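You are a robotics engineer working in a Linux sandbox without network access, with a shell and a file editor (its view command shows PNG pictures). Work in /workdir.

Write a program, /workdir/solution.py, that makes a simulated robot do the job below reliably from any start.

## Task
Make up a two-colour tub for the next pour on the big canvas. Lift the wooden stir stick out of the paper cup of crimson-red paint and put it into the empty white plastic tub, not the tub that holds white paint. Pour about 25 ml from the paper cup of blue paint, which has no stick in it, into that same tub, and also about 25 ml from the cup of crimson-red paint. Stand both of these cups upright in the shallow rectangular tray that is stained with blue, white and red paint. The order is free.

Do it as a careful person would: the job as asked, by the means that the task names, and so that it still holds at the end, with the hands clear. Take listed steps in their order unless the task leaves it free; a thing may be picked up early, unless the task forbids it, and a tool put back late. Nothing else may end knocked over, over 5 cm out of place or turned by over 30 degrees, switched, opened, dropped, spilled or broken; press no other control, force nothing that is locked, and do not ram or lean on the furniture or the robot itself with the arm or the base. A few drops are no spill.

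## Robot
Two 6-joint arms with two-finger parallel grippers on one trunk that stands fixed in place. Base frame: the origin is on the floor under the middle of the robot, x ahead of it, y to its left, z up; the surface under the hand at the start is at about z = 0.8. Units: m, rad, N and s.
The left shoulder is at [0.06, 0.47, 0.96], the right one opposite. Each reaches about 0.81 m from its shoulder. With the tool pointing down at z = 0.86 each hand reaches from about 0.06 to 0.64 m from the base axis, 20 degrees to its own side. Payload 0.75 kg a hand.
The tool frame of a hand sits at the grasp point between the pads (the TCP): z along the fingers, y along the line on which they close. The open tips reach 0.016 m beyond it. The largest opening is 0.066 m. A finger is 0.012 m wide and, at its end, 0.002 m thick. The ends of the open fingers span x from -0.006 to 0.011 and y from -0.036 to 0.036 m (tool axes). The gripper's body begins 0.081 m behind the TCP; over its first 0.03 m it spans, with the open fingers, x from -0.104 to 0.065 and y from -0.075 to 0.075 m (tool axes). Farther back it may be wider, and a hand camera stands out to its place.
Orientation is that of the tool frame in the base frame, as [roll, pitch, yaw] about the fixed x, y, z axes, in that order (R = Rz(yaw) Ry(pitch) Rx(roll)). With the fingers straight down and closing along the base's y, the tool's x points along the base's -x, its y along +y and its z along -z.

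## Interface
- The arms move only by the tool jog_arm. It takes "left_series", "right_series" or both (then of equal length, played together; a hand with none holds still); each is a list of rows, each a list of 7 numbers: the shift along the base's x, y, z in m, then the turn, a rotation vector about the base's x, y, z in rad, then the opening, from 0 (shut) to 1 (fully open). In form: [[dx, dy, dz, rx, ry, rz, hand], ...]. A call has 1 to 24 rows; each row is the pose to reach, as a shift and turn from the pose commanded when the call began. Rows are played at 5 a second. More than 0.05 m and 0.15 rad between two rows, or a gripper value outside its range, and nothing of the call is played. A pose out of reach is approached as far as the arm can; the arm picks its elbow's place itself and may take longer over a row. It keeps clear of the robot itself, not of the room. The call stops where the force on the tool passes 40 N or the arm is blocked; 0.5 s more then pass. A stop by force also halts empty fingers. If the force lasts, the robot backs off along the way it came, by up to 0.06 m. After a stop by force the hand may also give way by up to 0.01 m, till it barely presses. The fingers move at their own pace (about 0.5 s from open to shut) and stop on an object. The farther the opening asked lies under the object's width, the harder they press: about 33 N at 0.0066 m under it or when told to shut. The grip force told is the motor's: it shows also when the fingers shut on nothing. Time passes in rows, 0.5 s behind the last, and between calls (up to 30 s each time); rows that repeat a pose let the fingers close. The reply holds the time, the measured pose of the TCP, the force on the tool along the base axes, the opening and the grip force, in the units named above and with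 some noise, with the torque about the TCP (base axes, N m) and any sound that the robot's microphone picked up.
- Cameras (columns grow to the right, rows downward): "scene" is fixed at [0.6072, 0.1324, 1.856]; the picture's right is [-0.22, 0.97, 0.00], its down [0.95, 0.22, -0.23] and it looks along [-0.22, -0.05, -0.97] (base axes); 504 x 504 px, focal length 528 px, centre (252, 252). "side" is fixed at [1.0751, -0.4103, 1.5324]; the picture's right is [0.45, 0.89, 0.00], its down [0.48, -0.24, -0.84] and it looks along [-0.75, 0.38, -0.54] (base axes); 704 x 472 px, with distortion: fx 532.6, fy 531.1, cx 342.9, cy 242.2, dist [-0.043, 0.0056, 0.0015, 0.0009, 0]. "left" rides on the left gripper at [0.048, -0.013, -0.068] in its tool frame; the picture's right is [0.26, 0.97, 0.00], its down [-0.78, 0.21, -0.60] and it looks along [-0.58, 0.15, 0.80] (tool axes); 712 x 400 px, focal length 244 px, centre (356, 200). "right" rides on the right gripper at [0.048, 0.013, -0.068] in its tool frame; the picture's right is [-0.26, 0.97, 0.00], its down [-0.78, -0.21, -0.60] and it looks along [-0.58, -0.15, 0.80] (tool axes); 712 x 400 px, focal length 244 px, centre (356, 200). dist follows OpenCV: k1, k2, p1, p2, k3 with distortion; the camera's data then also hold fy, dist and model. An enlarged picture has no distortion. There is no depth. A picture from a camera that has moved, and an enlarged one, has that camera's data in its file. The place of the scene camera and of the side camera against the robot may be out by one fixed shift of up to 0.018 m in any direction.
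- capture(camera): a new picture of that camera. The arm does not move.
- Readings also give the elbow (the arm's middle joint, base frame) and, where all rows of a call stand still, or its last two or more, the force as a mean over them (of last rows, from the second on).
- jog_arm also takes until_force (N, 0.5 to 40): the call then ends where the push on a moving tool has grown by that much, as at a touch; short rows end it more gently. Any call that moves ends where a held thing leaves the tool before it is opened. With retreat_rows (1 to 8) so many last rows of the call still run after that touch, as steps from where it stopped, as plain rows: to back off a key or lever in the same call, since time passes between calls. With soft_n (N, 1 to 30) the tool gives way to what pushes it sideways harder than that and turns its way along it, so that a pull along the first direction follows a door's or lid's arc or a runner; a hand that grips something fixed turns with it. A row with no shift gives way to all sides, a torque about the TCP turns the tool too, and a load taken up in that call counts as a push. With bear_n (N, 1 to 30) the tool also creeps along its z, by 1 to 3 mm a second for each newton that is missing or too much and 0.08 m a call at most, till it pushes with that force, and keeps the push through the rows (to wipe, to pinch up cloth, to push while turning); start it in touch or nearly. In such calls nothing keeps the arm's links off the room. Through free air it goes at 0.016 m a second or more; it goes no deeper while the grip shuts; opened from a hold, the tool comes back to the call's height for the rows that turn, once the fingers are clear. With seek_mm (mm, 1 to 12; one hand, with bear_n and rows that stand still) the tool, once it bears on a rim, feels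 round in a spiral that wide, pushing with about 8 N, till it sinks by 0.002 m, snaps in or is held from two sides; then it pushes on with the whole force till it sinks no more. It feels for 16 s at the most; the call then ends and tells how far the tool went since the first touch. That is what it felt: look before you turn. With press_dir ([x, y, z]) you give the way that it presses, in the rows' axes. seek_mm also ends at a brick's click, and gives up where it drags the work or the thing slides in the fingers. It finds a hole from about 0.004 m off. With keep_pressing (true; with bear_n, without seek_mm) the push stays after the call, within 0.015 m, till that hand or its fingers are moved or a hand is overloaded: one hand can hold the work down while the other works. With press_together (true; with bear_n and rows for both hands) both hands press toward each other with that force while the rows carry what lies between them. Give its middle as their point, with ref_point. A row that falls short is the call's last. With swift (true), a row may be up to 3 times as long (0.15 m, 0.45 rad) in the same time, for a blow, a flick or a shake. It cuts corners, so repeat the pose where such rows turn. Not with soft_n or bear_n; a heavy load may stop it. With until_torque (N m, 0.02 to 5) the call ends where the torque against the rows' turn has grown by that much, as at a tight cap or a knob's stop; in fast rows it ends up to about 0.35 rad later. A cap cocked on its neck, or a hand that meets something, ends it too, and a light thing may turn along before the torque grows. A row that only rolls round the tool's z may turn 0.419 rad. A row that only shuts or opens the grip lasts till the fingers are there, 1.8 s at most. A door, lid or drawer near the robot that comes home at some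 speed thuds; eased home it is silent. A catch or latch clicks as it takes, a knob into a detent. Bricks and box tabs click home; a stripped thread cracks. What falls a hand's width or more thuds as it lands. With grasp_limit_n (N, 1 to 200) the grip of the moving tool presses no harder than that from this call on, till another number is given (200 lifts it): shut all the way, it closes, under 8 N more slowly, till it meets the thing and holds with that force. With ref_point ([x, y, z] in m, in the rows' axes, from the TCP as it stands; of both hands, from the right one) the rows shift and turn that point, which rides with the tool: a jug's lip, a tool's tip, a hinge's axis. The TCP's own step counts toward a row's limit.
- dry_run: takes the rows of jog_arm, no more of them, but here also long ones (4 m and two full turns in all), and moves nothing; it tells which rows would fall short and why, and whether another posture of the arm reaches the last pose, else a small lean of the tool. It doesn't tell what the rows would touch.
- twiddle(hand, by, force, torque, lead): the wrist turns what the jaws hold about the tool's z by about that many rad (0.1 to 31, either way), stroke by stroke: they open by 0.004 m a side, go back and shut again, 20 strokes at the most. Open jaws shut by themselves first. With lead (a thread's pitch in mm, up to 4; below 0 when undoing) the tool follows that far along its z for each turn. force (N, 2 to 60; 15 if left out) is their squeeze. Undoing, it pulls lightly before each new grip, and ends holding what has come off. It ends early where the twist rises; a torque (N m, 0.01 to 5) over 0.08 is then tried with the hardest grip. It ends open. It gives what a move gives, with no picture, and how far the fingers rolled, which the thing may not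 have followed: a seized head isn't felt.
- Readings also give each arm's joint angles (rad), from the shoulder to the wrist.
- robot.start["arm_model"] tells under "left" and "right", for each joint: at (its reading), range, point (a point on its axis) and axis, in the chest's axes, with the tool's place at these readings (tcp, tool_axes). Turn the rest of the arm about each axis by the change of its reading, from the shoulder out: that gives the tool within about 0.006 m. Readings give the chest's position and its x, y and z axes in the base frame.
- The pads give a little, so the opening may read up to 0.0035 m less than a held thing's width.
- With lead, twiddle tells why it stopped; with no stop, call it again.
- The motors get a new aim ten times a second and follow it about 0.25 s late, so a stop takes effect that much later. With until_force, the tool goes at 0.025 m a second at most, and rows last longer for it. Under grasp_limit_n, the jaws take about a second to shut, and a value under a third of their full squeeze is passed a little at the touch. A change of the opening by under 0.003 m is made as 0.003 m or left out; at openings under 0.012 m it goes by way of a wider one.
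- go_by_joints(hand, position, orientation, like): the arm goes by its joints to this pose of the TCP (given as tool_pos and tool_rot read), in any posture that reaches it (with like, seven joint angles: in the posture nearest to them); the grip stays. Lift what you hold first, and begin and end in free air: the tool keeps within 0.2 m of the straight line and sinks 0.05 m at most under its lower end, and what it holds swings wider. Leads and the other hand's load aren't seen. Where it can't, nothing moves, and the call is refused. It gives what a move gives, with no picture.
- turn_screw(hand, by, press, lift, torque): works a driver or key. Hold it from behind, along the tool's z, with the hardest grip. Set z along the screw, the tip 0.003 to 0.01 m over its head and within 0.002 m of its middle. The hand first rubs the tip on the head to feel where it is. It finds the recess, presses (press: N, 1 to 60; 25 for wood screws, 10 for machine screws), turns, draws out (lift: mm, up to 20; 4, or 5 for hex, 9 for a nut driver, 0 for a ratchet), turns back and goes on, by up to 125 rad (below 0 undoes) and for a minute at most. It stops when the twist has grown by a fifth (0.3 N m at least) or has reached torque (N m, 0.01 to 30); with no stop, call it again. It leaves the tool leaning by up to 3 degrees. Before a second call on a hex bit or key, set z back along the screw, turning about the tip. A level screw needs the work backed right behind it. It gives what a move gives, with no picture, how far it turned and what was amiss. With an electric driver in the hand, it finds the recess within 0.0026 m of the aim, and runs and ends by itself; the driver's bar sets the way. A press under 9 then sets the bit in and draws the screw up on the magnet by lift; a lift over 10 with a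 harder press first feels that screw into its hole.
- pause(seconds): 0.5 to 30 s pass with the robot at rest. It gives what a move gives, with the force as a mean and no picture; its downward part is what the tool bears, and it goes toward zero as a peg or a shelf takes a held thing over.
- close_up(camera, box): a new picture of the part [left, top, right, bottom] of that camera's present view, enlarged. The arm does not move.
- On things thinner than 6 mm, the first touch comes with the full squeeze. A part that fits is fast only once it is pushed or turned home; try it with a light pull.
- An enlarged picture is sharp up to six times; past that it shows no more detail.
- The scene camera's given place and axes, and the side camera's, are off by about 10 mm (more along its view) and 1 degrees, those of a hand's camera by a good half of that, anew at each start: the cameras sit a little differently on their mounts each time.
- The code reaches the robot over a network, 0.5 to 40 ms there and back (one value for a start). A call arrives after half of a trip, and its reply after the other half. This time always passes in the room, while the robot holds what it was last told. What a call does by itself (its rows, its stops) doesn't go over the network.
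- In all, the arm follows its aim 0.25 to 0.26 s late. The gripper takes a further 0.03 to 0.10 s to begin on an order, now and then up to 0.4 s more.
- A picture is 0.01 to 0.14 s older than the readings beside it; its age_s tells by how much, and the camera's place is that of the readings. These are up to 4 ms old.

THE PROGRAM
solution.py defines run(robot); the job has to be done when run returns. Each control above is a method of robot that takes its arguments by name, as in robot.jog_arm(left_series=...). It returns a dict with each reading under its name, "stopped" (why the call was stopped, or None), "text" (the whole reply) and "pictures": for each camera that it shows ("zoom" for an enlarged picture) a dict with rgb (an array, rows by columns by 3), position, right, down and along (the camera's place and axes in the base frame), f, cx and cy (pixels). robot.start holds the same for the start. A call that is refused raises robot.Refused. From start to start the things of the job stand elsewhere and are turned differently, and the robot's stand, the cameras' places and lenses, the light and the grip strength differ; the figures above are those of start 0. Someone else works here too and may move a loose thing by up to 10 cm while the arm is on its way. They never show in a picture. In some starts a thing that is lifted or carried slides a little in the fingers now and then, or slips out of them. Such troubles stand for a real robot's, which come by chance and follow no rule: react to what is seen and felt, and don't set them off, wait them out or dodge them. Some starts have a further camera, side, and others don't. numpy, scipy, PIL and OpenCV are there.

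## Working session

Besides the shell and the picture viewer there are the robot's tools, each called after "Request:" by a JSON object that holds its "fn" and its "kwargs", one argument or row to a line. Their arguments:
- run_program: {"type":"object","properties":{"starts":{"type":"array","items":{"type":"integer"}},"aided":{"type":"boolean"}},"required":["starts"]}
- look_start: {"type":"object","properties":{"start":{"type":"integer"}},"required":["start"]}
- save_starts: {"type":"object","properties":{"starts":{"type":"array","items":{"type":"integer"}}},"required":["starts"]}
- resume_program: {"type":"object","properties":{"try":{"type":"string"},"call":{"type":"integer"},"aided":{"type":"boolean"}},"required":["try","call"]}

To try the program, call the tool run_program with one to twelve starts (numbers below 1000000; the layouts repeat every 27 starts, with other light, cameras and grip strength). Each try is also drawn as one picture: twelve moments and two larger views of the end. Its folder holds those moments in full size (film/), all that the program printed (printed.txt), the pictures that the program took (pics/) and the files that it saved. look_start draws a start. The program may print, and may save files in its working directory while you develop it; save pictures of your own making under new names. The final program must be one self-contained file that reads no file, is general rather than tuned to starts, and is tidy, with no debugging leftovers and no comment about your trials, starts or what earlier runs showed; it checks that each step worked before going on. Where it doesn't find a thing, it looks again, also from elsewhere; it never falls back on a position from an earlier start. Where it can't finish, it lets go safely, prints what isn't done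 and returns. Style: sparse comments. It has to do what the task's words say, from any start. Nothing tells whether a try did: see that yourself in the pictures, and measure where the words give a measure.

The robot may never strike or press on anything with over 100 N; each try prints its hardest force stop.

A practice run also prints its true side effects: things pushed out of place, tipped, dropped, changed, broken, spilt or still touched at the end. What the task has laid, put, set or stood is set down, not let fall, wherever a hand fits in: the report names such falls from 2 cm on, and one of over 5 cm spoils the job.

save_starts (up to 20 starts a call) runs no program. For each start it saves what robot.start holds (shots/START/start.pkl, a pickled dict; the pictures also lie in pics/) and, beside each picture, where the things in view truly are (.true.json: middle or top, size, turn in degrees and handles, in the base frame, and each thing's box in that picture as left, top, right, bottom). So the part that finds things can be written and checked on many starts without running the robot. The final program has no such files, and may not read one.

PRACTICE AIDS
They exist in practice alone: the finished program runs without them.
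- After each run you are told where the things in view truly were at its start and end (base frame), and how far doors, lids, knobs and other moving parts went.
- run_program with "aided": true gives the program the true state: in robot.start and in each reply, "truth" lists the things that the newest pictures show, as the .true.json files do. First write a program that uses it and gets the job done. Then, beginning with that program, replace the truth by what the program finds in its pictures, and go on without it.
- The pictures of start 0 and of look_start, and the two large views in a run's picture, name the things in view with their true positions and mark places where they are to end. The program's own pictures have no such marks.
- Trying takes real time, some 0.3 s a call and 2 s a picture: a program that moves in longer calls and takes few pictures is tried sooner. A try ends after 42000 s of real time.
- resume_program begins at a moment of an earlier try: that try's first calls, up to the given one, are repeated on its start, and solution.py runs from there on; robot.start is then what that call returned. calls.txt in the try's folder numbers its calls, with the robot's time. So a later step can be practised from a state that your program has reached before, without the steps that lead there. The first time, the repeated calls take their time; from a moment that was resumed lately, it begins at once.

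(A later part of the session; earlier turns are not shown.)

```bash
cd /workdir; cat dev/p1_base.py dev/p2_arm.py
```

```text
"""Two-colour tub: stick into the empty tub, 25 ml each of blue and crimson, both cups into the tray.

A cup is wider than the jaws, so it is pinched by its wall with the hand camera looking into it.
The paint's edge on the cup's wall tells how far to tilt; its rise in the tub tells how much was poured.
"""
import copy
import math
from dataclasses import dataclass

import cv2
import numpy as np
from scipy.optimize import brentq, least_squares
from scipy.spatial.transform import Rotation

TABLE = 0.8
CUP_HEIGHT, CUP_RIM, CUP_FOOT = 0.078, 0.0355, 0.025
TRAY_SIZE, TRAY_FLOOR = (0.19, 0.125), 0.004
STICK_LENGTH, STICK_WIDTH = 0.15, 0.015
CANVAS_SIZE, CANVAS_HEIGHT = (0.61, 0.457), 0.108
DOSE = 25.0

UP = np.array([0.0, 0.0, 1.0])


@dataclass(frozen=True)
class Thing:
    """For a round vessel also its rim, its colour inside, and the foot and slope of a stick leaning in it."""
    name: str
    height: float
    radius: float = 0.0
    bead: float = 0.0
    content: str = ""
    floor: float = 0.0
    lean: float = 0.0


RED = Thing("crimson cup", CUP_HEIGHT, CUP_RIM, 0.0017, "red", 0.022, 0.96)
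BLUE = Thing("blue cup", CUP_HEIGHT, CUP_RIM, 0.0017, "blue", 0.022, 0.96)
TUB = Thing("empty tub", 0.108, 0.0535, 0.001, "shade", 0.04, 0.85)
TRAY = Thing("tray", 0.022)
STICK = Thing("stir stick", 0.002)
CUPS = (BLUE, RED)


class Trouble(Exception):
    """A step did not work out."""


# ---------------------------------------------------------------- geometry

def rx(a):
    c, s = math.cos(a), math.sin(a)
    return np.array([[1, 0, 0], [0, c, -s], [0, s, c]])


def ry(a):
    c, s = math.cos(a), math.sin(a)
    return np.array([[c, 0, s], [0, 1, 0], [-s, 0, c]])


def rz(a):
    c, s = math.cos(a), math.sin(a)
    return np.array([[c, -s, 0], [s, c, 0], [0, 0, 1]])


def rot(v):
    return cv2.Rodrigues(np.asarray(v, float))[0]


def rotvec(R):
    return Rotation.from_matrix(R).as_rotvec()


def norm(v):
    return float(np.linalg.norm(v))


def unit(v):
    return np.asarray(v, float) / norm(v)


def wrap(a):
    return (a + math.pi) % (2 * math.pi) - math.pi


def heading(v):
    return math.atan2(v[1], v[0])


def at_height(p, z):
    return np.array([p[0], p[1], z])


def align(a, b):
    """The least rotation that takes direction a to direction b."""
    c = np.cross(a, b)
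    return rot(c / max(norm(c), 1e-12) * math.atan2(norm(c), np.dot(a, b)))


def circle(n):
    a = np.arange(n) * 2 * math.pi / n
    return np.stack([np.cos(a), np.sin(a), 0 * a], 1)


@dataclass
class Pose:
    p: np.ndarray
    R: np.ndarray

    def __matmul__(self, other):
        return Pose(self.p + self.R @ other.p, self.R @ other.R)

    def inv(self):
        return Pose(-self.R.T @ self.p, self.R.T)

    def apply(self, points):
        return np.asarray(points) @ self.R.T + self.p

    def shifted(self, d):
        return Pose(self.p + d, self.R)

    def back(self, distance):
        return self.shifted(-self.R[:, 2] * distance)


def tool_frame(azimuth, pitch, roll):
    """Fingers toward azimuth, pitched down; roll pi puts the hand camera on top."""
    return rz(azimuth) @ ry(pitch) @ rx(roll) @ ry(math.pi / 2)


# ---------------------------------------------------------------- arms

JOINTS = [0, 1, 3, 4, 5, 6]
PARKED = np.array([-0.3, -0.3, 1.5, 0.0, 1.8, 1.2])


class Kinematics:
    def __init__(self, start, hand):
        model = start["arm_model"][hand]
        points = np.array(model["point"])
        self.shoulder = np.array(start["chest position"]) + points[1]
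        self.upper = norm(points[3] - points[1])
        self.fore = norm(points[5] - points[3])
        self.hand = norm(np.array(model["tcp"]) - points[5])
        self.sign = round(model["axis"][0][2])
        self.low, self.high = np.array(model["range"])[JOINTS].T
        elbow = rz(-self.sign * model["at"][0]) @ (points[3] - points[1])
        self.bend = math.atan2(elbow[0], elbow[2]) - model["at"][1]

    def forward(self, q):
        turn = rz(self.sign * q[0])
        fore = turn @ ry(q[1] + q[2] - math.pi / 2)
        wrist = self.shoulder + turn @ ry(q[1] + self.bend)[:, 2] * self.upper + fore[:, 0] * self.fore
        R = fore @ rx(self.sign * q[3]) @ tool_frame(0, q[4], self.sign * q[5])
        return Pose(wrist + R[:, 2] * self.hand, R)

    def inverse(self, pose):
        """Joint angles with the wrist bent down, well away from stops and singular postures."""
        w = pose.p - pose.R[:, 2] * self.hand - self.shoulder
        c = (w @ w - self.upper ** 2 - self.fore ** 2) / (2 * self.upper * self.fore)
        if not -1 < c < math.cos(0.4):
            return None
        knee, azimuth = math.acos(c), heading(w)
        lean = math.atan2(math.hypot(w[0], w[1]), w[2]) - math.atan2(
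            self.fore * math.sin(knee), self.upper + self.fore * c)
        M = (rz(azimuth) @ ry(lean + knee - math.pi / 2)).T @ pose.R @ ry(-math.pi / 2)
        q = np.array([self.sign * azimuth, lean - self.bend, knee + self.bend,
                      self.sign * math.atan2(M[1, 0], -M[2, 0]), math.acos(np.clip(M[0, 0], -1, 1)),
                      self.sign * math.atan2(M[0, 1], M[0, 2])])
        ok = q[4] > 0.15 and np.all(q > self.low + 0.03) and np.all(q < self.high - 0.03)
        return q if ok else None

    def ease(self, q):
        """How far a posture is from the arm's limits: 1 is comfortable, 0 barely usable."""
        if q is None:
            return -1.0
        stops = min(np.min(q - self.low), np.min(self.high - q))
        return min(1.0, (q[2] - self.bend - 0.5) / 0.4, (q[4] - 0.3) / 0.3, (stops - 0.12) / 0.2,
                   (2.2 - abs(q[3])) / 0.4)


class Arm:
    def __init__(self, robot, hand):
        self.robot, self.hand = robot, hand
        self.kin = Kinematics(robot.start, hand)
        self.side = -self.kin.sign
        self.offsets, self.shift = np.zeros(6), np.zeros(3)
        self.opening = 1.0
        self.read(robot.start)
        self.friction = np.ones(6)
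        self.aim, self.play = self.q.copy(), self.band(self.q) / 2
        self.mount = self.load = self.seen_width = self.origin = None
        self.hold = self.first_hold = self.meant_hold = None

    def read(self, reply):
        self.q = np.array(reply[self.hand + "_joint angles"])[JOINTS]
        self.width = reply[self.hand + "_gripper_width"]
        self.reading = Pose(np.array(reply[self.hand + "_tool_pos"]),
                            Rotation.from_euler("xyz", reply[self.hand + "_tool_rot"]).as_matrix())
        DBG.reply(self, reply)  #D

    @property
    def pose(self):
        """The reading, corrected by the joints' offsets and shifted to where the scene camera sees things."""
        error = self.kin.forward(self.q).inv() @ self.kin.forward(self.q + self.offsets)
        return (self.reading @ error).shifted(self.shift)

    @property
    def shoulder(self):
        return self.kin.shoulder + self.shift

    def solve(self, pose):
        q = self.kin.inverse(pose.shifted(-self.shift))
        return None if q is None else q - self.offsets

    def ease(self, pose):
        return self.kin.ease(self.solve(pose))

    def band(self, q):
        """How far each joint's aim must turn back before friction lets the joint follow."""
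        tool = self.kin.forward(q)
        reach = norm((tool.p - tool.R[:, 2] * 0.15 - self.kin.shoulder)[:2])
        return self.friction * np.array([0.005, 0.012 + 0.055 * reach, 0.013, 0.004, 0.005, 0.005])

    def send(self, aims, **options):
        origin, band = self.kin.forward(self.aim), self.band(aims[-1])
        rows, play = [], self.play
        for last, aim in zip([self.aim] + aims, aims):
            pose = self.kin.forward(aim)
            rows.append([*(pose.p - origin.p).tolist(), *rotvec(pose.R @ origin.R.T).tolist(), self.opening])
            play = np.clip(play - (aim - last), 0, self.band(aim))
        change = aims[-1] - self.aim
        expected = self.q + change + play - self.play
        reply = self.robot.jog_arm(**{self.hand + "_series": rows}, **options)
        self.read(reply)
        if reply["stopped"]:
            self.aim, self.play = self.q.copy(), band / 2
            if "left the tool" in reply["stopped"]:
                self.load = None
            raise Trouble(f"the {self.hand} arm was stopped: {reply['stopped']}")
        for joint in (1, 2):
            crossed = (play - self.play)[joint] / band[joint]
            if abs(crossed) > 0.7 and np.abs(change).max() < 0.25:
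                surprise = (self.q - expected)[joint] * np.sign(crossed) / band[joint]
                self.friction[joint] = np.clip(self.friction[joint] * (1 + 0.6 * surprise), 0.5, 2)
        self.aim, self.play = aims[-1], play

    def follow(self, path):
        """Play joint postures, leading each joint across its friction band."""
        offset = self.q - self.aim - self.play
        play, last, aims = self.play, self.q, [self.aim]
        for i, q in enumerate(path):
            ahead = path[min(i + 2, len(path) - 1)] - last
            goal = np.where(ahead > 0.002, 0, np.where(ahead < -0.002, self.band(q), play))
            play = goal if i == len(path) - 1 else play + np.clip(goal - play, -0.025, 0.025)
            last = q
            aims += self.split(aims[-1], q - offset - play)
        rows = aims[1:]
        for part in np.array_split(np.array(rows), math.ceil(len(rows) / 24)):
            self.send(list(part))

    def split(self, a, b):
        A, B = self.kin.forward(a), self.kin.forward(b)
        n = max(1, math.ceil(max(norm(B.p - A.p) / 0.042, norm(rotvec(B.R @ A.R.T)) / 0.135)))
        return [a + (b - a) * k / n for k in range(1, n + 1)]

    def postures(self, poses):
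        path = [self.solve(pose) for pose in poses]
        if any(q is None for q in path) or np.abs(np.diff([self.q] + path, axis=0)).max() > 0.6:
            raise Trouble(f"the {self.hand} arm cannot follow this path")
        return path

    def glide(self, goal, step=0.015):
        self.follow(self.postures(straight(self.pose, goal, step)))

    def settle(self, goal, within):
        """Nudge the aim until the readings agree with the goal."""
        q = self.postures([goal])[0]
        for _ in range(6):
            if norm(self.pose.p - goal.p) < within and norm(rotvec(self.pose.R @ goal.R.T)) < 0.025:
                return
            self.follow([(self.q + q) / 2, q])

    def reach(self, goal, step=0.015, within=0.002):
        self.glide(goal, step)
        self.settle(goal, within)
        DBG.miss(self, goal)  #D

    def put(self, goal):
        """Lower the load to goal, or till it sinks no more."""
        try:
            self.glide(goal, 0.005)
            for _ in range(3):
                height = self.pose.p[2]
                if height < goal.p[2] + 0.002:
                    break
                self.glide(Pose(at_height(self.pose.p, goal.p[2]), self.pose.R))
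                if self.pose.p[2] > height - 0.001:
                    break
        except Trouble:
            if norm(self.pose.p - goal.p) > 0.012:
                raise
        DBG.miss(self, goal)  #D

    def swing(self, q):
        """Move by the joints."""
        far = max(norm(self.kin.forward(q).p - self.reading.p) / 0.03, np.abs(q - self.q).max() / 0.1)
        self.follow([self.q + (q - self.q) * s for s in eased(far)])

    def go(self, goal):
        q = self.solve(goal)
        if q is None:
            raise Trouble(f"the {self.hand} arm cannot reach this pose")
        self.swing(q)

    def park(self):
        if np.abs(self.q - PARKED).max() > 0.1:
            self.swing(PARKED)

    def grip(self, opening, force=None, rows=3):
        self.opening = opening
        self.send([self.aim] * rows, **({"grasp_limit_n": force} if force else {}))

    def wait(self, seconds):
        self.read(self.robot.pause(seconds=seconds))

    def find_camera(self):
        picture = self.robot.capture(camera=self.hand)["pictures"][self.hand]
        mount, sure = find_mount(picture, self.reading, self.width)
        DBG.log("mount", self.hand, mount.p, sure)  #D
        if sure < 0.5:
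            raise Trouble(f"the {self.hand} camera does not show the fingers")
        self.mount = mount

    def window(self):
        """A view that tells only which pixels the fingers and a held cup leave free."""
        picture = self.robot.start["pictures"][self.hand]
        view = hand_view({**picture, "rgb": np.full_like(picture["rgb"], 255)}, self.mount, self.width)
        view.clear[int(view.project(UP * 0.016)[1]):] = 0
        return self.beside_cup(view)

    def beside_cup(self, view):
        return view.without(self.hold.inv().apply(CUP_POINTS * [1.08, 1.08, 1])) if self.load in CUPS else view

    def view(self, around=None, with_cup=False):
        """A picture from the hand; with points given in the tool frame, a close-up of them."""
        if around is None:
            reply = self.robot.capture(camera=self.hand)
        else:
            reply = self.robot.close_up(camera=self.hand, box=self.window().box(around))
        DBG.pic(DBG.tag, reply, self)  #D
        view = hand_view(next(iter(reply["pictures"].values())), self.mount, self.width)
        if not with_cup:
            view = self.beside_cup(view)
        view.pose = self.pose @ self.mount
        return view

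    def cup_view(self):
        """A close-up of the held cup, in the tool frame."""
        view = self.view(self.hold.inv().apply(circle(24) * (CUP_RIM + 0.006)), with_cup=True)
        view.pose = self.mount
        return view


def eased(steps):
    """Fractions of a move that starts and ends gently."""
    n = max(2, math.ceil(steps * 1.3))
    s = np.arange(1, n + 1) / n
    return s - 0.6 * np.sin(2 * math.pi * s) / (2 * math.pi)


def straight(a, b, step):
    turn = rotvec(b.R @ a.R.T)
    return [Pose(a.p + (b.p - a.p) * s, rot(turn * s) @ a.R)
            for s in eased(max(norm(b.p - a.p) / step, norm(turn) / (4 * step)))]
```

```bash
cd /workdir; cat dev/p3_plan.py dev/p6_room.py
```

```text
# ---------------------------------------------------------------- planning

HOVER = TABLE + 0.215
PINCH_OPENING = 0.45
FINGERTIP = np.array([0.0025, 0, 0.016])
TAPER = math.atan2(CUP_RIM - CUP_FOOT, CUP_HEIGHT)


def lattice(xs, ys, zs):
    return np.array([(x, y, z) for x in xs for y in ys for z in zs])


CUP_POINTS = np.vstack([circle(12) * CUP_RIM, circle(12) * (CUP_RIM + CUP_FOOT) / 2 - UP * CUP_HEIGHT / 2,
                        circle(12) * CUP_FOOT - UP * CUP_HEIGHT])
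STICK_POINTS = lattice((-STICK_WIDTH / 2, STICK_WIDTH / 2), [0], np.linspace(0, STICK_LENGTH, 8))
BODY_POINTS = np.vstack([
    lattice((-0.022, 0.025), np.linspace(-0.075, 0.075, 7), (-0.078, -0.11)),
    lattice((-0.106, -0.083, -0.06), (-0.022, 0.022), (-0.095, -0.135)),
    lattice((0.04, 0.065), (-0.025, 0.025), (-0.065, -0.09)),
    lattice((-0.035, 0.035), (-0.035, 0.035), (-0.14, -0.17, -0.2, -0.23))])


def hand_points(opening):
    sections = ((0.016, -0.006, 0.011, 0.003), (-0.005, -0.011, 0.015, 0.012),
                (-0.03, -0.018, 0.021, 0.024), (-0.055, -0.024, 0.026, 0.033))
    fingers = [(x, s * (opening * 0.033 + y), z) for z, x0, x1, thick in sections
               for x in (x0, x1) for y in (0, thick) for s in (-1, 1)]
    return np.vstack([BODY_POINTS, fingers])


def laden_points(load, hold):
    return np.vstack([hand_points(0.1), hold.inv().apply(STICK_POINTS if load is STICK else CUP_POINTS)])


@dataclass
class Solid:
    """An upright cylinder, or with half-sizes a box, that stands on the table."""
    centre: np.ndarray
    top: float
    radius: float = 0.0
    half: tuple = (0.0, 0.0)
    yaw: float = 0.0

    def distance(self, points):
        d = np.abs((points[:, :2] - self.centre[:2]) @ rz(self.yaw)[:2, :2]) - self.half
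        flat = np.linalg.norm(np.maximum(d, 0), axis=1) + np.minimum(d.max(1), 0) - self.radius
        over = points[:, 2] - self.top
        return np.hypot(np.maximum(flat, 0), np.maximum(over, 0)) + np.minimum(np.maximum(flat, over), 0)


def clearance(poses, points, solids):
    swept = np.vstack([pose.apply(points) for pose in poses])
    return min(float(solid.distance(swept).min()) for solid in solids)


def merit(arm, poses, points, solids):
    """Over 0 where all poses can be reached without touching anything; 1 where that is easy."""
    ease = 1.0
    for pose in poses:
        ease = min(ease, arm.ease(pose))
        if ease < 0:
            return -1.0
    return min(0.3 + 0.7 * ease, (clearance(poses, points, solids) - 0.006) / 0.025)


def best(options):
    """The (score, choice) with the highest score."""
    return max(options, key=lambda option: option[0], default=(-1.0, None))


def bearing(arm, p):
    return heading(p - arm.shoulder)


def best_azimuth(arm, p, rate):
    """The way for the fingers to point at p; all keep the wrist's roll on one side of its stop."""
    options = []
    for turn in np.radians(np.arange(10, 131, 8)):
        azimuth = bearing(arm, p) - arm.side * turn
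        options.append((rate(azimuth) - 0.05 * abs(turn - 0.5), azimuth))
    return best(options)


def raised(arm, pose, z):
    """The pose at height z, drawn toward the shoulder as far as the reach demands."""
    inward = unit(at_height(arm.shoulder - pose.back(arm.kin.hand).p, 0))
    for pull in np.arange(0, 0.2, 0.005):
        goal = Pose(at_height(pose.p, z) + inward * pull, pose.R)
        q = arm.solve(goal)
        if q is not None and q[2] - arm.kin.bend > 0.62:
            return goal
    return Pose(at_height(pose.p, z), pose.R)


def shown(view, points, solids):
    """The share of the points that the view shows, with none of the solids in front."""
    rays = points[:, None] + (view.pose.p - points)[:, None] * np.linspace(0.03, 0.6, 12)[:, None]
    free = np.all([solid.distance(rays.reshape(-1, 3)).reshape(len(points), -1) > 0 for solid in solids], axis=(0, 2))
    return float((view.at(view.clear, points[None])[0] * free).mean())


def plan_look(arm, R, points, solids, asides=(0.3, 0.5, 0.7), higher=0.0):
    """A pose, turned from R about the vertical, whose camera sees the points to one side of the fingers."""
    window, target = arm.window(), points.mean(0)
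    options = []
    for turn, aside, z in lattice(np.radians(np.arange(-60, 61, 15)), asides, higher + np.array([0.01, 0.05, 0.09])):
        turned = rz(turn) @ R
        ray, camera = turned @ [-0.15, aside * arm.side, 1], turned @ arm.mount.p
        p = target - ray * (target[2] - HOVER - z - camera[2]) / ray[2] - camera
        pose = raised(arm, Pose(p, turned), HOVER + z)
        q = arm.solve(pose)
        if arm.kin.ease(q) > 0.15 and (arm.load is None or abs(q[5] - arm.q[5]) < 2.5):
            window.pose = pose @ arm.mount
            options.append((shown(window, points, solids) - 0.06 * abs(turn) - 0.5 * z - 0.05 * abs(aside), pose))
    return best(options)


def plan_overlook(arm, turn, outlines):
    """A high pose, the fingers turned so far inward, whose camera shows most outlines whole and near."""
    window, options = arm.window(), []
    for p in lattice(np.arange(0.22, 0.56, 0.03), arm.side * np.arange(0, 0.45, 0.04), HOVER + np.array([0.06, 0.14])):
        pose = Pose(p, tool_frame(bearing(arm, p) - arm.side * turn, 0.95, math.pi))
        if arm.ease(pose) > 0.3:
            window.pose = pose @ arm.mount
            worth = sum(window.at(window.clear, outline[None]).mean() ** 6
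                        * ramp(norm(outline.mean(0) - window.pose.p), 0.6, 0.36) for outline in outlines)
            options.append((worth - p[2], pose))
    return best(options)[1]


def sweep(arm, a, b, step=0.02):
    """Poses from a to b round the shoulder, turning about the vertical so that a cup stays upright."""
    origin = at_height(arm.shoulder, 0)
    polar = []
    for pose in (a, b):
        wrist = pose.back(arm.kin.hand).p - origin
        polar.append(np.array([heading(wrist), norm(wrist[:2]), wrist[2],
                               wrap(heading(pose.R[:, 2]) - heading(wrist))]))
    change = polar[1] - polar[0]
    yaw = change[0] + change[3]
    rest = rotvec((rz(yaw) @ a.R).T @ b.R)
    poses = []
    for s in eased(max(norm(b.p - a.p) / step, abs(yaw) / (4 * step), norm(rest) / (4 * step))):
        azimuth, radius, z, _ = polar[0] + change * s
        R = rz(yaw * s) @ a.R @ rot(rest * s)
        poses.append(Pose(origin + rz(azimuth) @ [radius, 0, z] + R[:, 2] * arm.kin.hand, R))
    return poses


def route(arm, goal, solids):
    """Poses that take the load up as far as the things in the way demand, across, and down to goal."""
    start, points = arm.pose, laden_points(arm.load, arm.hold)
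    for z in np.arange(min(start.p[2], goal.p[2]), TABLE + 0.36, 0.015):
        a, b = (raised(arm, pose, z) if pose.p[2] < z - 0.004 else pose for pose in (start, goal))
        across = sweep(arm, a, b)
        if clearance(across, points, solids) > min(0.025, clearance([goal], points, solids) - 0.003):
            return ([] if a is start else straight(start, a, 0.012)) + across + (
                [] if b is goal else straight(b, goal, 0.012))
    raise Trouble(f"there is no free way for the {arm.load.name}")


def pinch_hold(arm, pitch):
    """The tool in the cup's frame (origin amid the rim, x the way the fingers point).

    The finger reaches only so deep that it spans a short chord of the curved wall, amid the wall's
    nearest part; across a long chord the squeeze would twist the cup out of true.
    """
    c, s, slope = math.cos(pitch), math.sin(pitch), math.tan(pitch - 0.23)
    depth = min(0.031, (0.035 - 0.012 * s) * slope - 0.006 * c)
    ahead = (depth + 0.006 * c) / slope / 2
    R = tool_frame(0, pitch, math.pi)
    tcp = np.array([ahead - 0.005, 0, -depth]) - R @ FINGERTIP
    return Pose(np.array([0, -arm.side * 0.0325, 0]), rx(arm.side * TAPER)) @ Pose(tcp, R)


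def pinch_depth(hold):
    return -hold.apply(FINGERTIP)[2]


def plan_stand(arm, hold, rim, solids):
    """The azimuth for taking up or setting down a cup whose rim's middle is at rim."""
    hand, laden = hand_points(PINCH_OPENING), laden_points(RED, hold)

    def rate(azimuth):
        low = Pose(rim, rz(azimuth)) @ hold
        lifted = low.shifted(UP * 0.04)
        score = merit(arm, [low, lifted, low.back(0.045)], hand, solids)
        if score > 0:
            score = min(score, 0.5 + merit(arm, straight(lifted, raised(arm, low, HOVER), 0.06), laden, solids))
        return score

    return best_azimuth(arm, rim, rate)


def plan_pinch(arm, rim, solids, pitches):
    """The hold and the grasp for a standing cup, at the first of the pitches that the arm manages well."""
    options = []
    for pitch in pitches:
        hold = pinch_hold(arm, math.radians(pitch))
        score, azimuth = plan_stand(arm, hold, rim, solids)
        options.append((score, (hold, azimuth)))
        if score > 0.38:
            break
    return best(options)


def plan_place(arm, hold, places, solids):
    """Of the (worth, place) pairs, the first where a cup so held can be set down, and the azimuth for it."""
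    for worth, place in places:
        score, azimuth = plan_stand(arm, hold, place, solids)
        if score > 0.3:
            return min(worth, score), (place, azimuth)
    return -1.0, None


def plan_stance(arm, places, solids):
    """The held cup's pose at one of the places: upright, or at the edge of reach leaning as it does in the hand."""
    twist, foot = rotvec(arm.meant_hold.R @ arm.hold.R.T), -UP * CUP_HEIGHT
    for share in (0, 0.5, 1):
        R = rot(share * twist)
        lean = Pose(foot - R @ foot + UP * CUP_FOOT * share * norm(twist), R)
        _, choice = plan_place(arm, lean @ arm.hold, places, solids)
        if choice:
            DBG.log("stand", choice[0], _, share)  #D
            return Pose(choice[0], rz(choice[1])) @ lean
    raise Trouble(f"there is no room to set the {arm.load.name} down")


def plan_return(arm):
    """The tool's pose for setting the load back; a cup that has slid comes as upright as the arm can bring it."""
    if arm.load is STICK:
        return arm.origin
    foot = (arm.origin @ arm.first_hold.inv()).apply(-UP * CUP_HEIGHT)
    lean = rotvec(align((arm.origin @ arm.hold.inv()).R[:, 2], UP))
    for share in (1, 0.7, 0.4, 0):
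        R = rot(share * lean) @ arm.origin.R
        base = arm.hold.inv().apply(circle(12) * CUP_FOOT - UP * CUP_HEIGHT) @ R.T
        pose = Pose(foot - at_height(base.mean(0), base[:, 2].min()), R)
        if all(arm.solve(pose.shifted(UP * lift)) is not None for lift in (0, 0.03)):
            break
    return pose


def pour_pose(arm, tub, azimuth, tilt):
    """The tool's pose with the cup tilted and its lip over the middle of the tub, as low as is safe."""
    R = rz(azimuth) @ rx(-arm.side * tilt)
    lip = np.array([0, arm.side * CUP_RIM, 0])
    drop = -((CUP_POINTS - lip) @ R.T)[:, 2].min()
    return Pose(tub + UP * (0.028 + drop) - R @ lip, R) @ arm.hold


def plan_gauge(arm):
    """The tool over the tub (origin amid its rim), leaning just so far that the camera sees the floor past the cup."""
    window, camera = arm.window(), arm.hold.apply(arm.mount.p)
    floor = circle(36) * 0.053 - UP * (TUB.height - 0.008)
    options = []
    for turn in np.radians([30, 45, 60, 75, 90]):
        toward = rz(-arm.side * turn)[:, 0]
        for lean in np.arange(0, 0.25, 0.03):
            R = rot(lean * np.cross(UP, toward))
            cup = at_height(-0.043 * toward - R @ camera, 0.028 - (CUP_POINTS @ R.T)[:, 2].min())
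            pose = Pose(cup, R) @ arm.hold
            window.pose = pose @ arm.mount
            seen = window.at(window.clear, floor[None]).mean()
            options.append((seen - 0.3 * lean - 0.02 * abs(turn - 0.8), pose))
    return best(options)[1]


def plan_pour(arm, tub, solids):
    gauging = plan_gauge(arm)

    def rate(azimuth):
        poses = [pour_pose(arm, tub, azimuth, tilt) for tilt in np.radians([0, 20, 40, 60, 80])]
        return merit(arm, [*poses, Pose(tub, rz(azimuth)) @ gauging], hand_points(0.1), solids)

    return best_azimuth(arm, tub, rate)


def plan_stick_grasp(arm, stick, solids):
    """A hold on the faces of a leaning stick, near its clean end."""
    options = []
    for slant in np.radians([0, 15, -15, 30, -30, 45, -45]):
        for roll in (0, math.pi):
            hold = Pose(UP * 0.012, ry(slant) @ rz(roll))
            grasp = stick @ hold
            poses = [grasp, grasp.back(0.04), grasp.shifted(UP * 0.05), raised(arm, grasp, HOVER + 0.03)]
            options.append((merit(arm, poses, hand_points(PINCH_OPENING), solids) - abs(slant), hold))
    return best(options)


def plan_stick_drop(arm, tub, solids):
    """The tool's pose with the stick on the tub's floor, steep enough for the fingers to clear the rim."""
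    options = []
    for turn in np.radians(np.arange(-120, 121, 15)):
        toward, tilt = bearing(arm, tub) + math.pi + turn, math.radians(66)
        R = stick_axes(toward, tilt)
        foot = tub + UP * (0.007 - TUB.height) - rz(toward)[:, 0] * 0.02
        pose = Pose(foot - R[:, 2] * STICK_LENGTH, R) @ arm.hold
        score = merit(arm, [pose, pose.shifted(UP * 0.135), pose.back(0.05)], hand_points(0.3), solids)
        options.append((score - 0.2 * abs(turn), pose))
    return best(options)


def stick_axes(toward, tilt):
    """Axes of a stick whose clean end rises toward a heading: z to the painted end, y out of a face."""
    c, s = np.cos(toward), np.sin(toward)
    down = -np.stack([c * np.cos(tilt), s * np.cos(tilt), np.sin(tilt)], -1)
    across = np.stack([-s, c, 0 * c], -1)
    return np.stack([across, np.cross(down, across), down], -1)


# ---------------------------------------------------------------- the table

STANDING = (TUB, RED, BLUE, TRAY)
WORK_AREA = np.array([0.53, 0.05, TABLE]), (0.28, 0.42)
CLUTTER = Solid(np.zeros(3), TABLE + 0.022, 2.0)


def looking_down(arm, place):
    return tool_frame(bearing(arm, place) - arm.side * 0.6, 1.1, math.pi)


class Room:
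    """Where the things stand in the scene camera's reckoning, as last seen: for each the pose of its rim."""

    def __init__(self, robot):
        self.robot = robot
        self.at = {}
        self.stick_in = RED
        self.overview = self.canvas = None

    def view(self, camera="scene", around=None):
        if around is None:
            reply = self.robot.capture(camera=camera)
        else:
            box = View(self.robot.start["pictures"][camera]).box(around)
            reply = self.robot.close_up(camera=camera, box=box)
        DBG.pic(DBG.tag + " " + camera, reply)  #D
        return View(next(iter(reply["pictures"].values())))

    def close_up(self, thing, size):
        return self.view(around=self.at[thing].p + lattice((-size, size), (-size, size), (-0.05, 0.05)))

    def rim(self, thing, margin=0.0):
        if thing is TRAY:
            return self.at[thing].apply(rectangle(np.add(TRAY_SIZE, 2 * margin), 8).reshape(-1, 3))
        return self.at[thing].apply(circle(24) * (thing.radius + margin))

    def find(self, view, thing, near, span):
        if thing is TRAY:
            view = view.without(*(np.vstack([self.rim(other, 0.006), self.rim(other, -0.005) - UP * other.height])
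                                  for other in self.at if other is not TRAY))
        pose = find(view, thing, at_height(near, TABLE + thing.height), span)
        if pose and thing in CUPS and TUB in self.at:
            tub = self.at[TUB].p
            if norm(view.onto(view.project(pose.p), tub[2]) - tub) < TUB.radius - 0.02:
                return None
        return pose

    def seek(self, view, thing, near, span):
        """Look for a thing, and note its place if it shows."""
        pose = self.find(view, thing, near, span)
        if pose:
            self.at[thing] = Pose(view.onto(view.project(pose.p), TABLE + thing.height), pose.R)
        return pose

    def find_stick(self):
        """The pose of the stick, if it leans in the crimson cup or in the tub."""
        for vessel in sorted((RED, TUB), key=lambda vessel: vessel is not self.stick_in):
            view = self.close_up(vessel, 0.085)
            stick = self.seek(view, vessel, self.at[vessel].p, 0.015) and find_leaning(view, vessel, self.at[vessel].p)
            if stick:
                self.stick_in = vessel
                return stick
        return None

    def survey(self, arms=()):
        """Find everything: from above, and what is hidden there from the side or from these arms' hands."""
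        self.overview = self.view()
        missing = [thing for thing in STANDING if thing not in (arm.load for arm in arms)
                   and not self.seek(self.overview, thing, *WORK_AREA)]
        if missing and "side" in self.robot.start["pictures"]:
            view = self.view("side")
            missing = [thing for thing in missing if not self.seek(view, thing, *WORK_AREA)]
        for arm in arms if missing and not any(arm.load for arm in arms) else ():
            places = [self.at[thing].p for thing in missing if thing in self.at]
            for place in places + list(lattice((0.38, 0.52, 0.66), arm.side * np.array([0.26, 0.08]), [TABLE + 0.06])):
                pose = plan_look(arm, looking_down(arm, place), place + circle(12) * 0.06, [CLUTTER], (0,), 0.04)[1]
                if missing and pose:
                    arm.go(pose)
                    view = arm.view()
                    missing = [thing for thing in missing if not self.seek(view, thing, place, 0.14)]
            arm.park()
        if missing:
            raise Trouble("cannot find the " + " or the ".join(thing.name for thing in missing))
        if self.canvas is None:
            self.canvas = find_canvas(self.overview, [pose.p for pose in self.at.values()])
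        DBG.survey(self)  #D

    def calibrate(self, arm):
        """Match what the hand sees with what the scene camera sees: the joints' offsets, that camera's shift."""
        seen = []
        for count, turn in enumerate((0.3, 0.7, 1.1, 0.1, 0.5, 0.9)):
            if count >= 3 and len(seen) >= 6:
                break
            arm.go(plan_overlook(arm, turn, [self.rim(thing, 0.03) for thing in STANDING]))
            view = arm.view()
            view.doubt = 0.12
            for thing, known in self.at.items():
                span = 0.03 + 0.16 * norm(known.p - view.pose.p)
                found = shown(view, self.rim(thing), self.solids(thing)) > 0.8 and self.find(view, thing, known.p, span)
                if found:
                    seen.append((arm.q, arm.pose.inv().apply(found.p), known.p))
        if len(seen) < 2:
            raise Trouble("the hand camera does not show what the scene camera shows")
        freedom = [0.025, 0.008, 0.01, 0.04, 0.035, 0.05, 0.025, 0.025]

        def misfit(x):
            gaps = []
            for q, local, known in seen:
                gap = local - arm.kin.forward(q + x[:6]).inv().apply(known - [*x[6:], 0])
                ray = unit(local - arm.mount.p)
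                gap = (gap - 0.6 * ray * (gap @ ray)) / 0.005
                gaps.append(gap / (1 + gap @ gap / 4) ** 0.25)
            return np.concatenate([*gaps, x / freedom])

        x = least_squares(misfit, np.zeros(8), x_scale=0.01).x
        DBG.log("calibrated", np.degrees(x[:6]).round(1), x[6:], (misfit(x)[:-8].reshape(-1, 3) * 5).round().astype(int).tolist())  #D
        arm.offsets, arm.shift = x[:6], np.array([*x[6:], 0])

    def solids(self, *but):
        solids = [self.canvas]
        for thing in (RED, BLUE, TUB):
            if thing in but:
                continue
            radius, height = thing.radius, thing.height
            if thing is self.stick_in:
                radius = STICK_LENGTH * math.cos(thing.lean) - thing.floor
                height = STICK_LENGTH * math.sin(thing.lean) + 0.005
            solids.append(Solid(self.at[thing].p, TABLE + height, radius))
        return solids

    def in_tray(self, cup):
        inside = np.abs(self.at[TRAY].inv().apply(self.at[cup].p))[:2]
        return bool(np.all(inside < np.array(TRAY_SIZE) / 2 - CUP_FOOT + 0.002))

    def slots(self, arm, cup):
        """(worth, place) for a cup in the tray, the roomiest first; the first cup takes the end far from the arm."""
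        tray, other = self.at[TRAY], BLUE if cup is RED else RED
        places = lattice(np.linspace(-0.06, 0.06, 21), np.linspace(-0.02, 0.02, 5), [0])
        places[:, 2] = TRAY_FLOOR + CUP_HEIGHT - TRAY.height - 0.001
        neighbour = tray.inv().apply(self.at[other].p) if self.in_tray(other) else np.sign(places) * [-0.052, 0, 0]
        walls = np.array(TRAY_SIZE) / 2 - 0.004 - CUP_FOOT - np.abs(places[:, :2])
        gap = np.linalg.norm((places - neighbour)[:, :2], axis=1) - 2 * CUP_RIM
        spare = np.minimum(walls.min(1), gap)
        far = places[:, 0] * tray.inv().apply(arm.shoulder)[0] < 0
        worth = 0.4 + spare + 0.1 * walls[:, 1] + 0.012 * far
        return [(worth[i], tray.apply(places[i])) for i in np.argsort(-worth) if spare[i] > 0.003]

    def vacant(self, cup):
        """Places for the rim's middle where the cup would have bare table all round."""
        rgb = self.overview.smooth(0.8)
        relief = cv2.morphologyEx(np.log(rgb.mean(2) + 0.05), cv2.MORPH_GRADIENT, np.ones((3, 3), np.uint8))
        bare = ((rgb.max(2) < 1.25 * rgb.min(2)) & (rgb.min(2) > 0.4) & (relief < 0.2)).astype(np.float32)
        cv2.fillConvexPoly(bare, self.overview.outline(self.at[cup].p + CUP_POINTS * [1.25, 1.25, 1]), 1)
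        places = lattice(np.arange(0.3, 0.7, 0.015), np.arange(-0.3, 0.45, 0.015), [TABLE])
        foot = np.vstack([circle(int(r * 1200) + 1) * r for r in np.arange(0, 0.045, 0.005)])
        free = self.overview.at(bare, places[:, None] + foot).mean(1) > 0.985
        for solid in self.solids(cup):
            free &= solid.distance(places) > CUP_RIM + 0.025
        free &= (np.abs(self.at[TRAY].inv().apply(places)[:, :2]) > np.array(TRAY_SIZE) / 2 + 0.045).any(1)
        return places[free] + UP * CUP_HEIGHT
```

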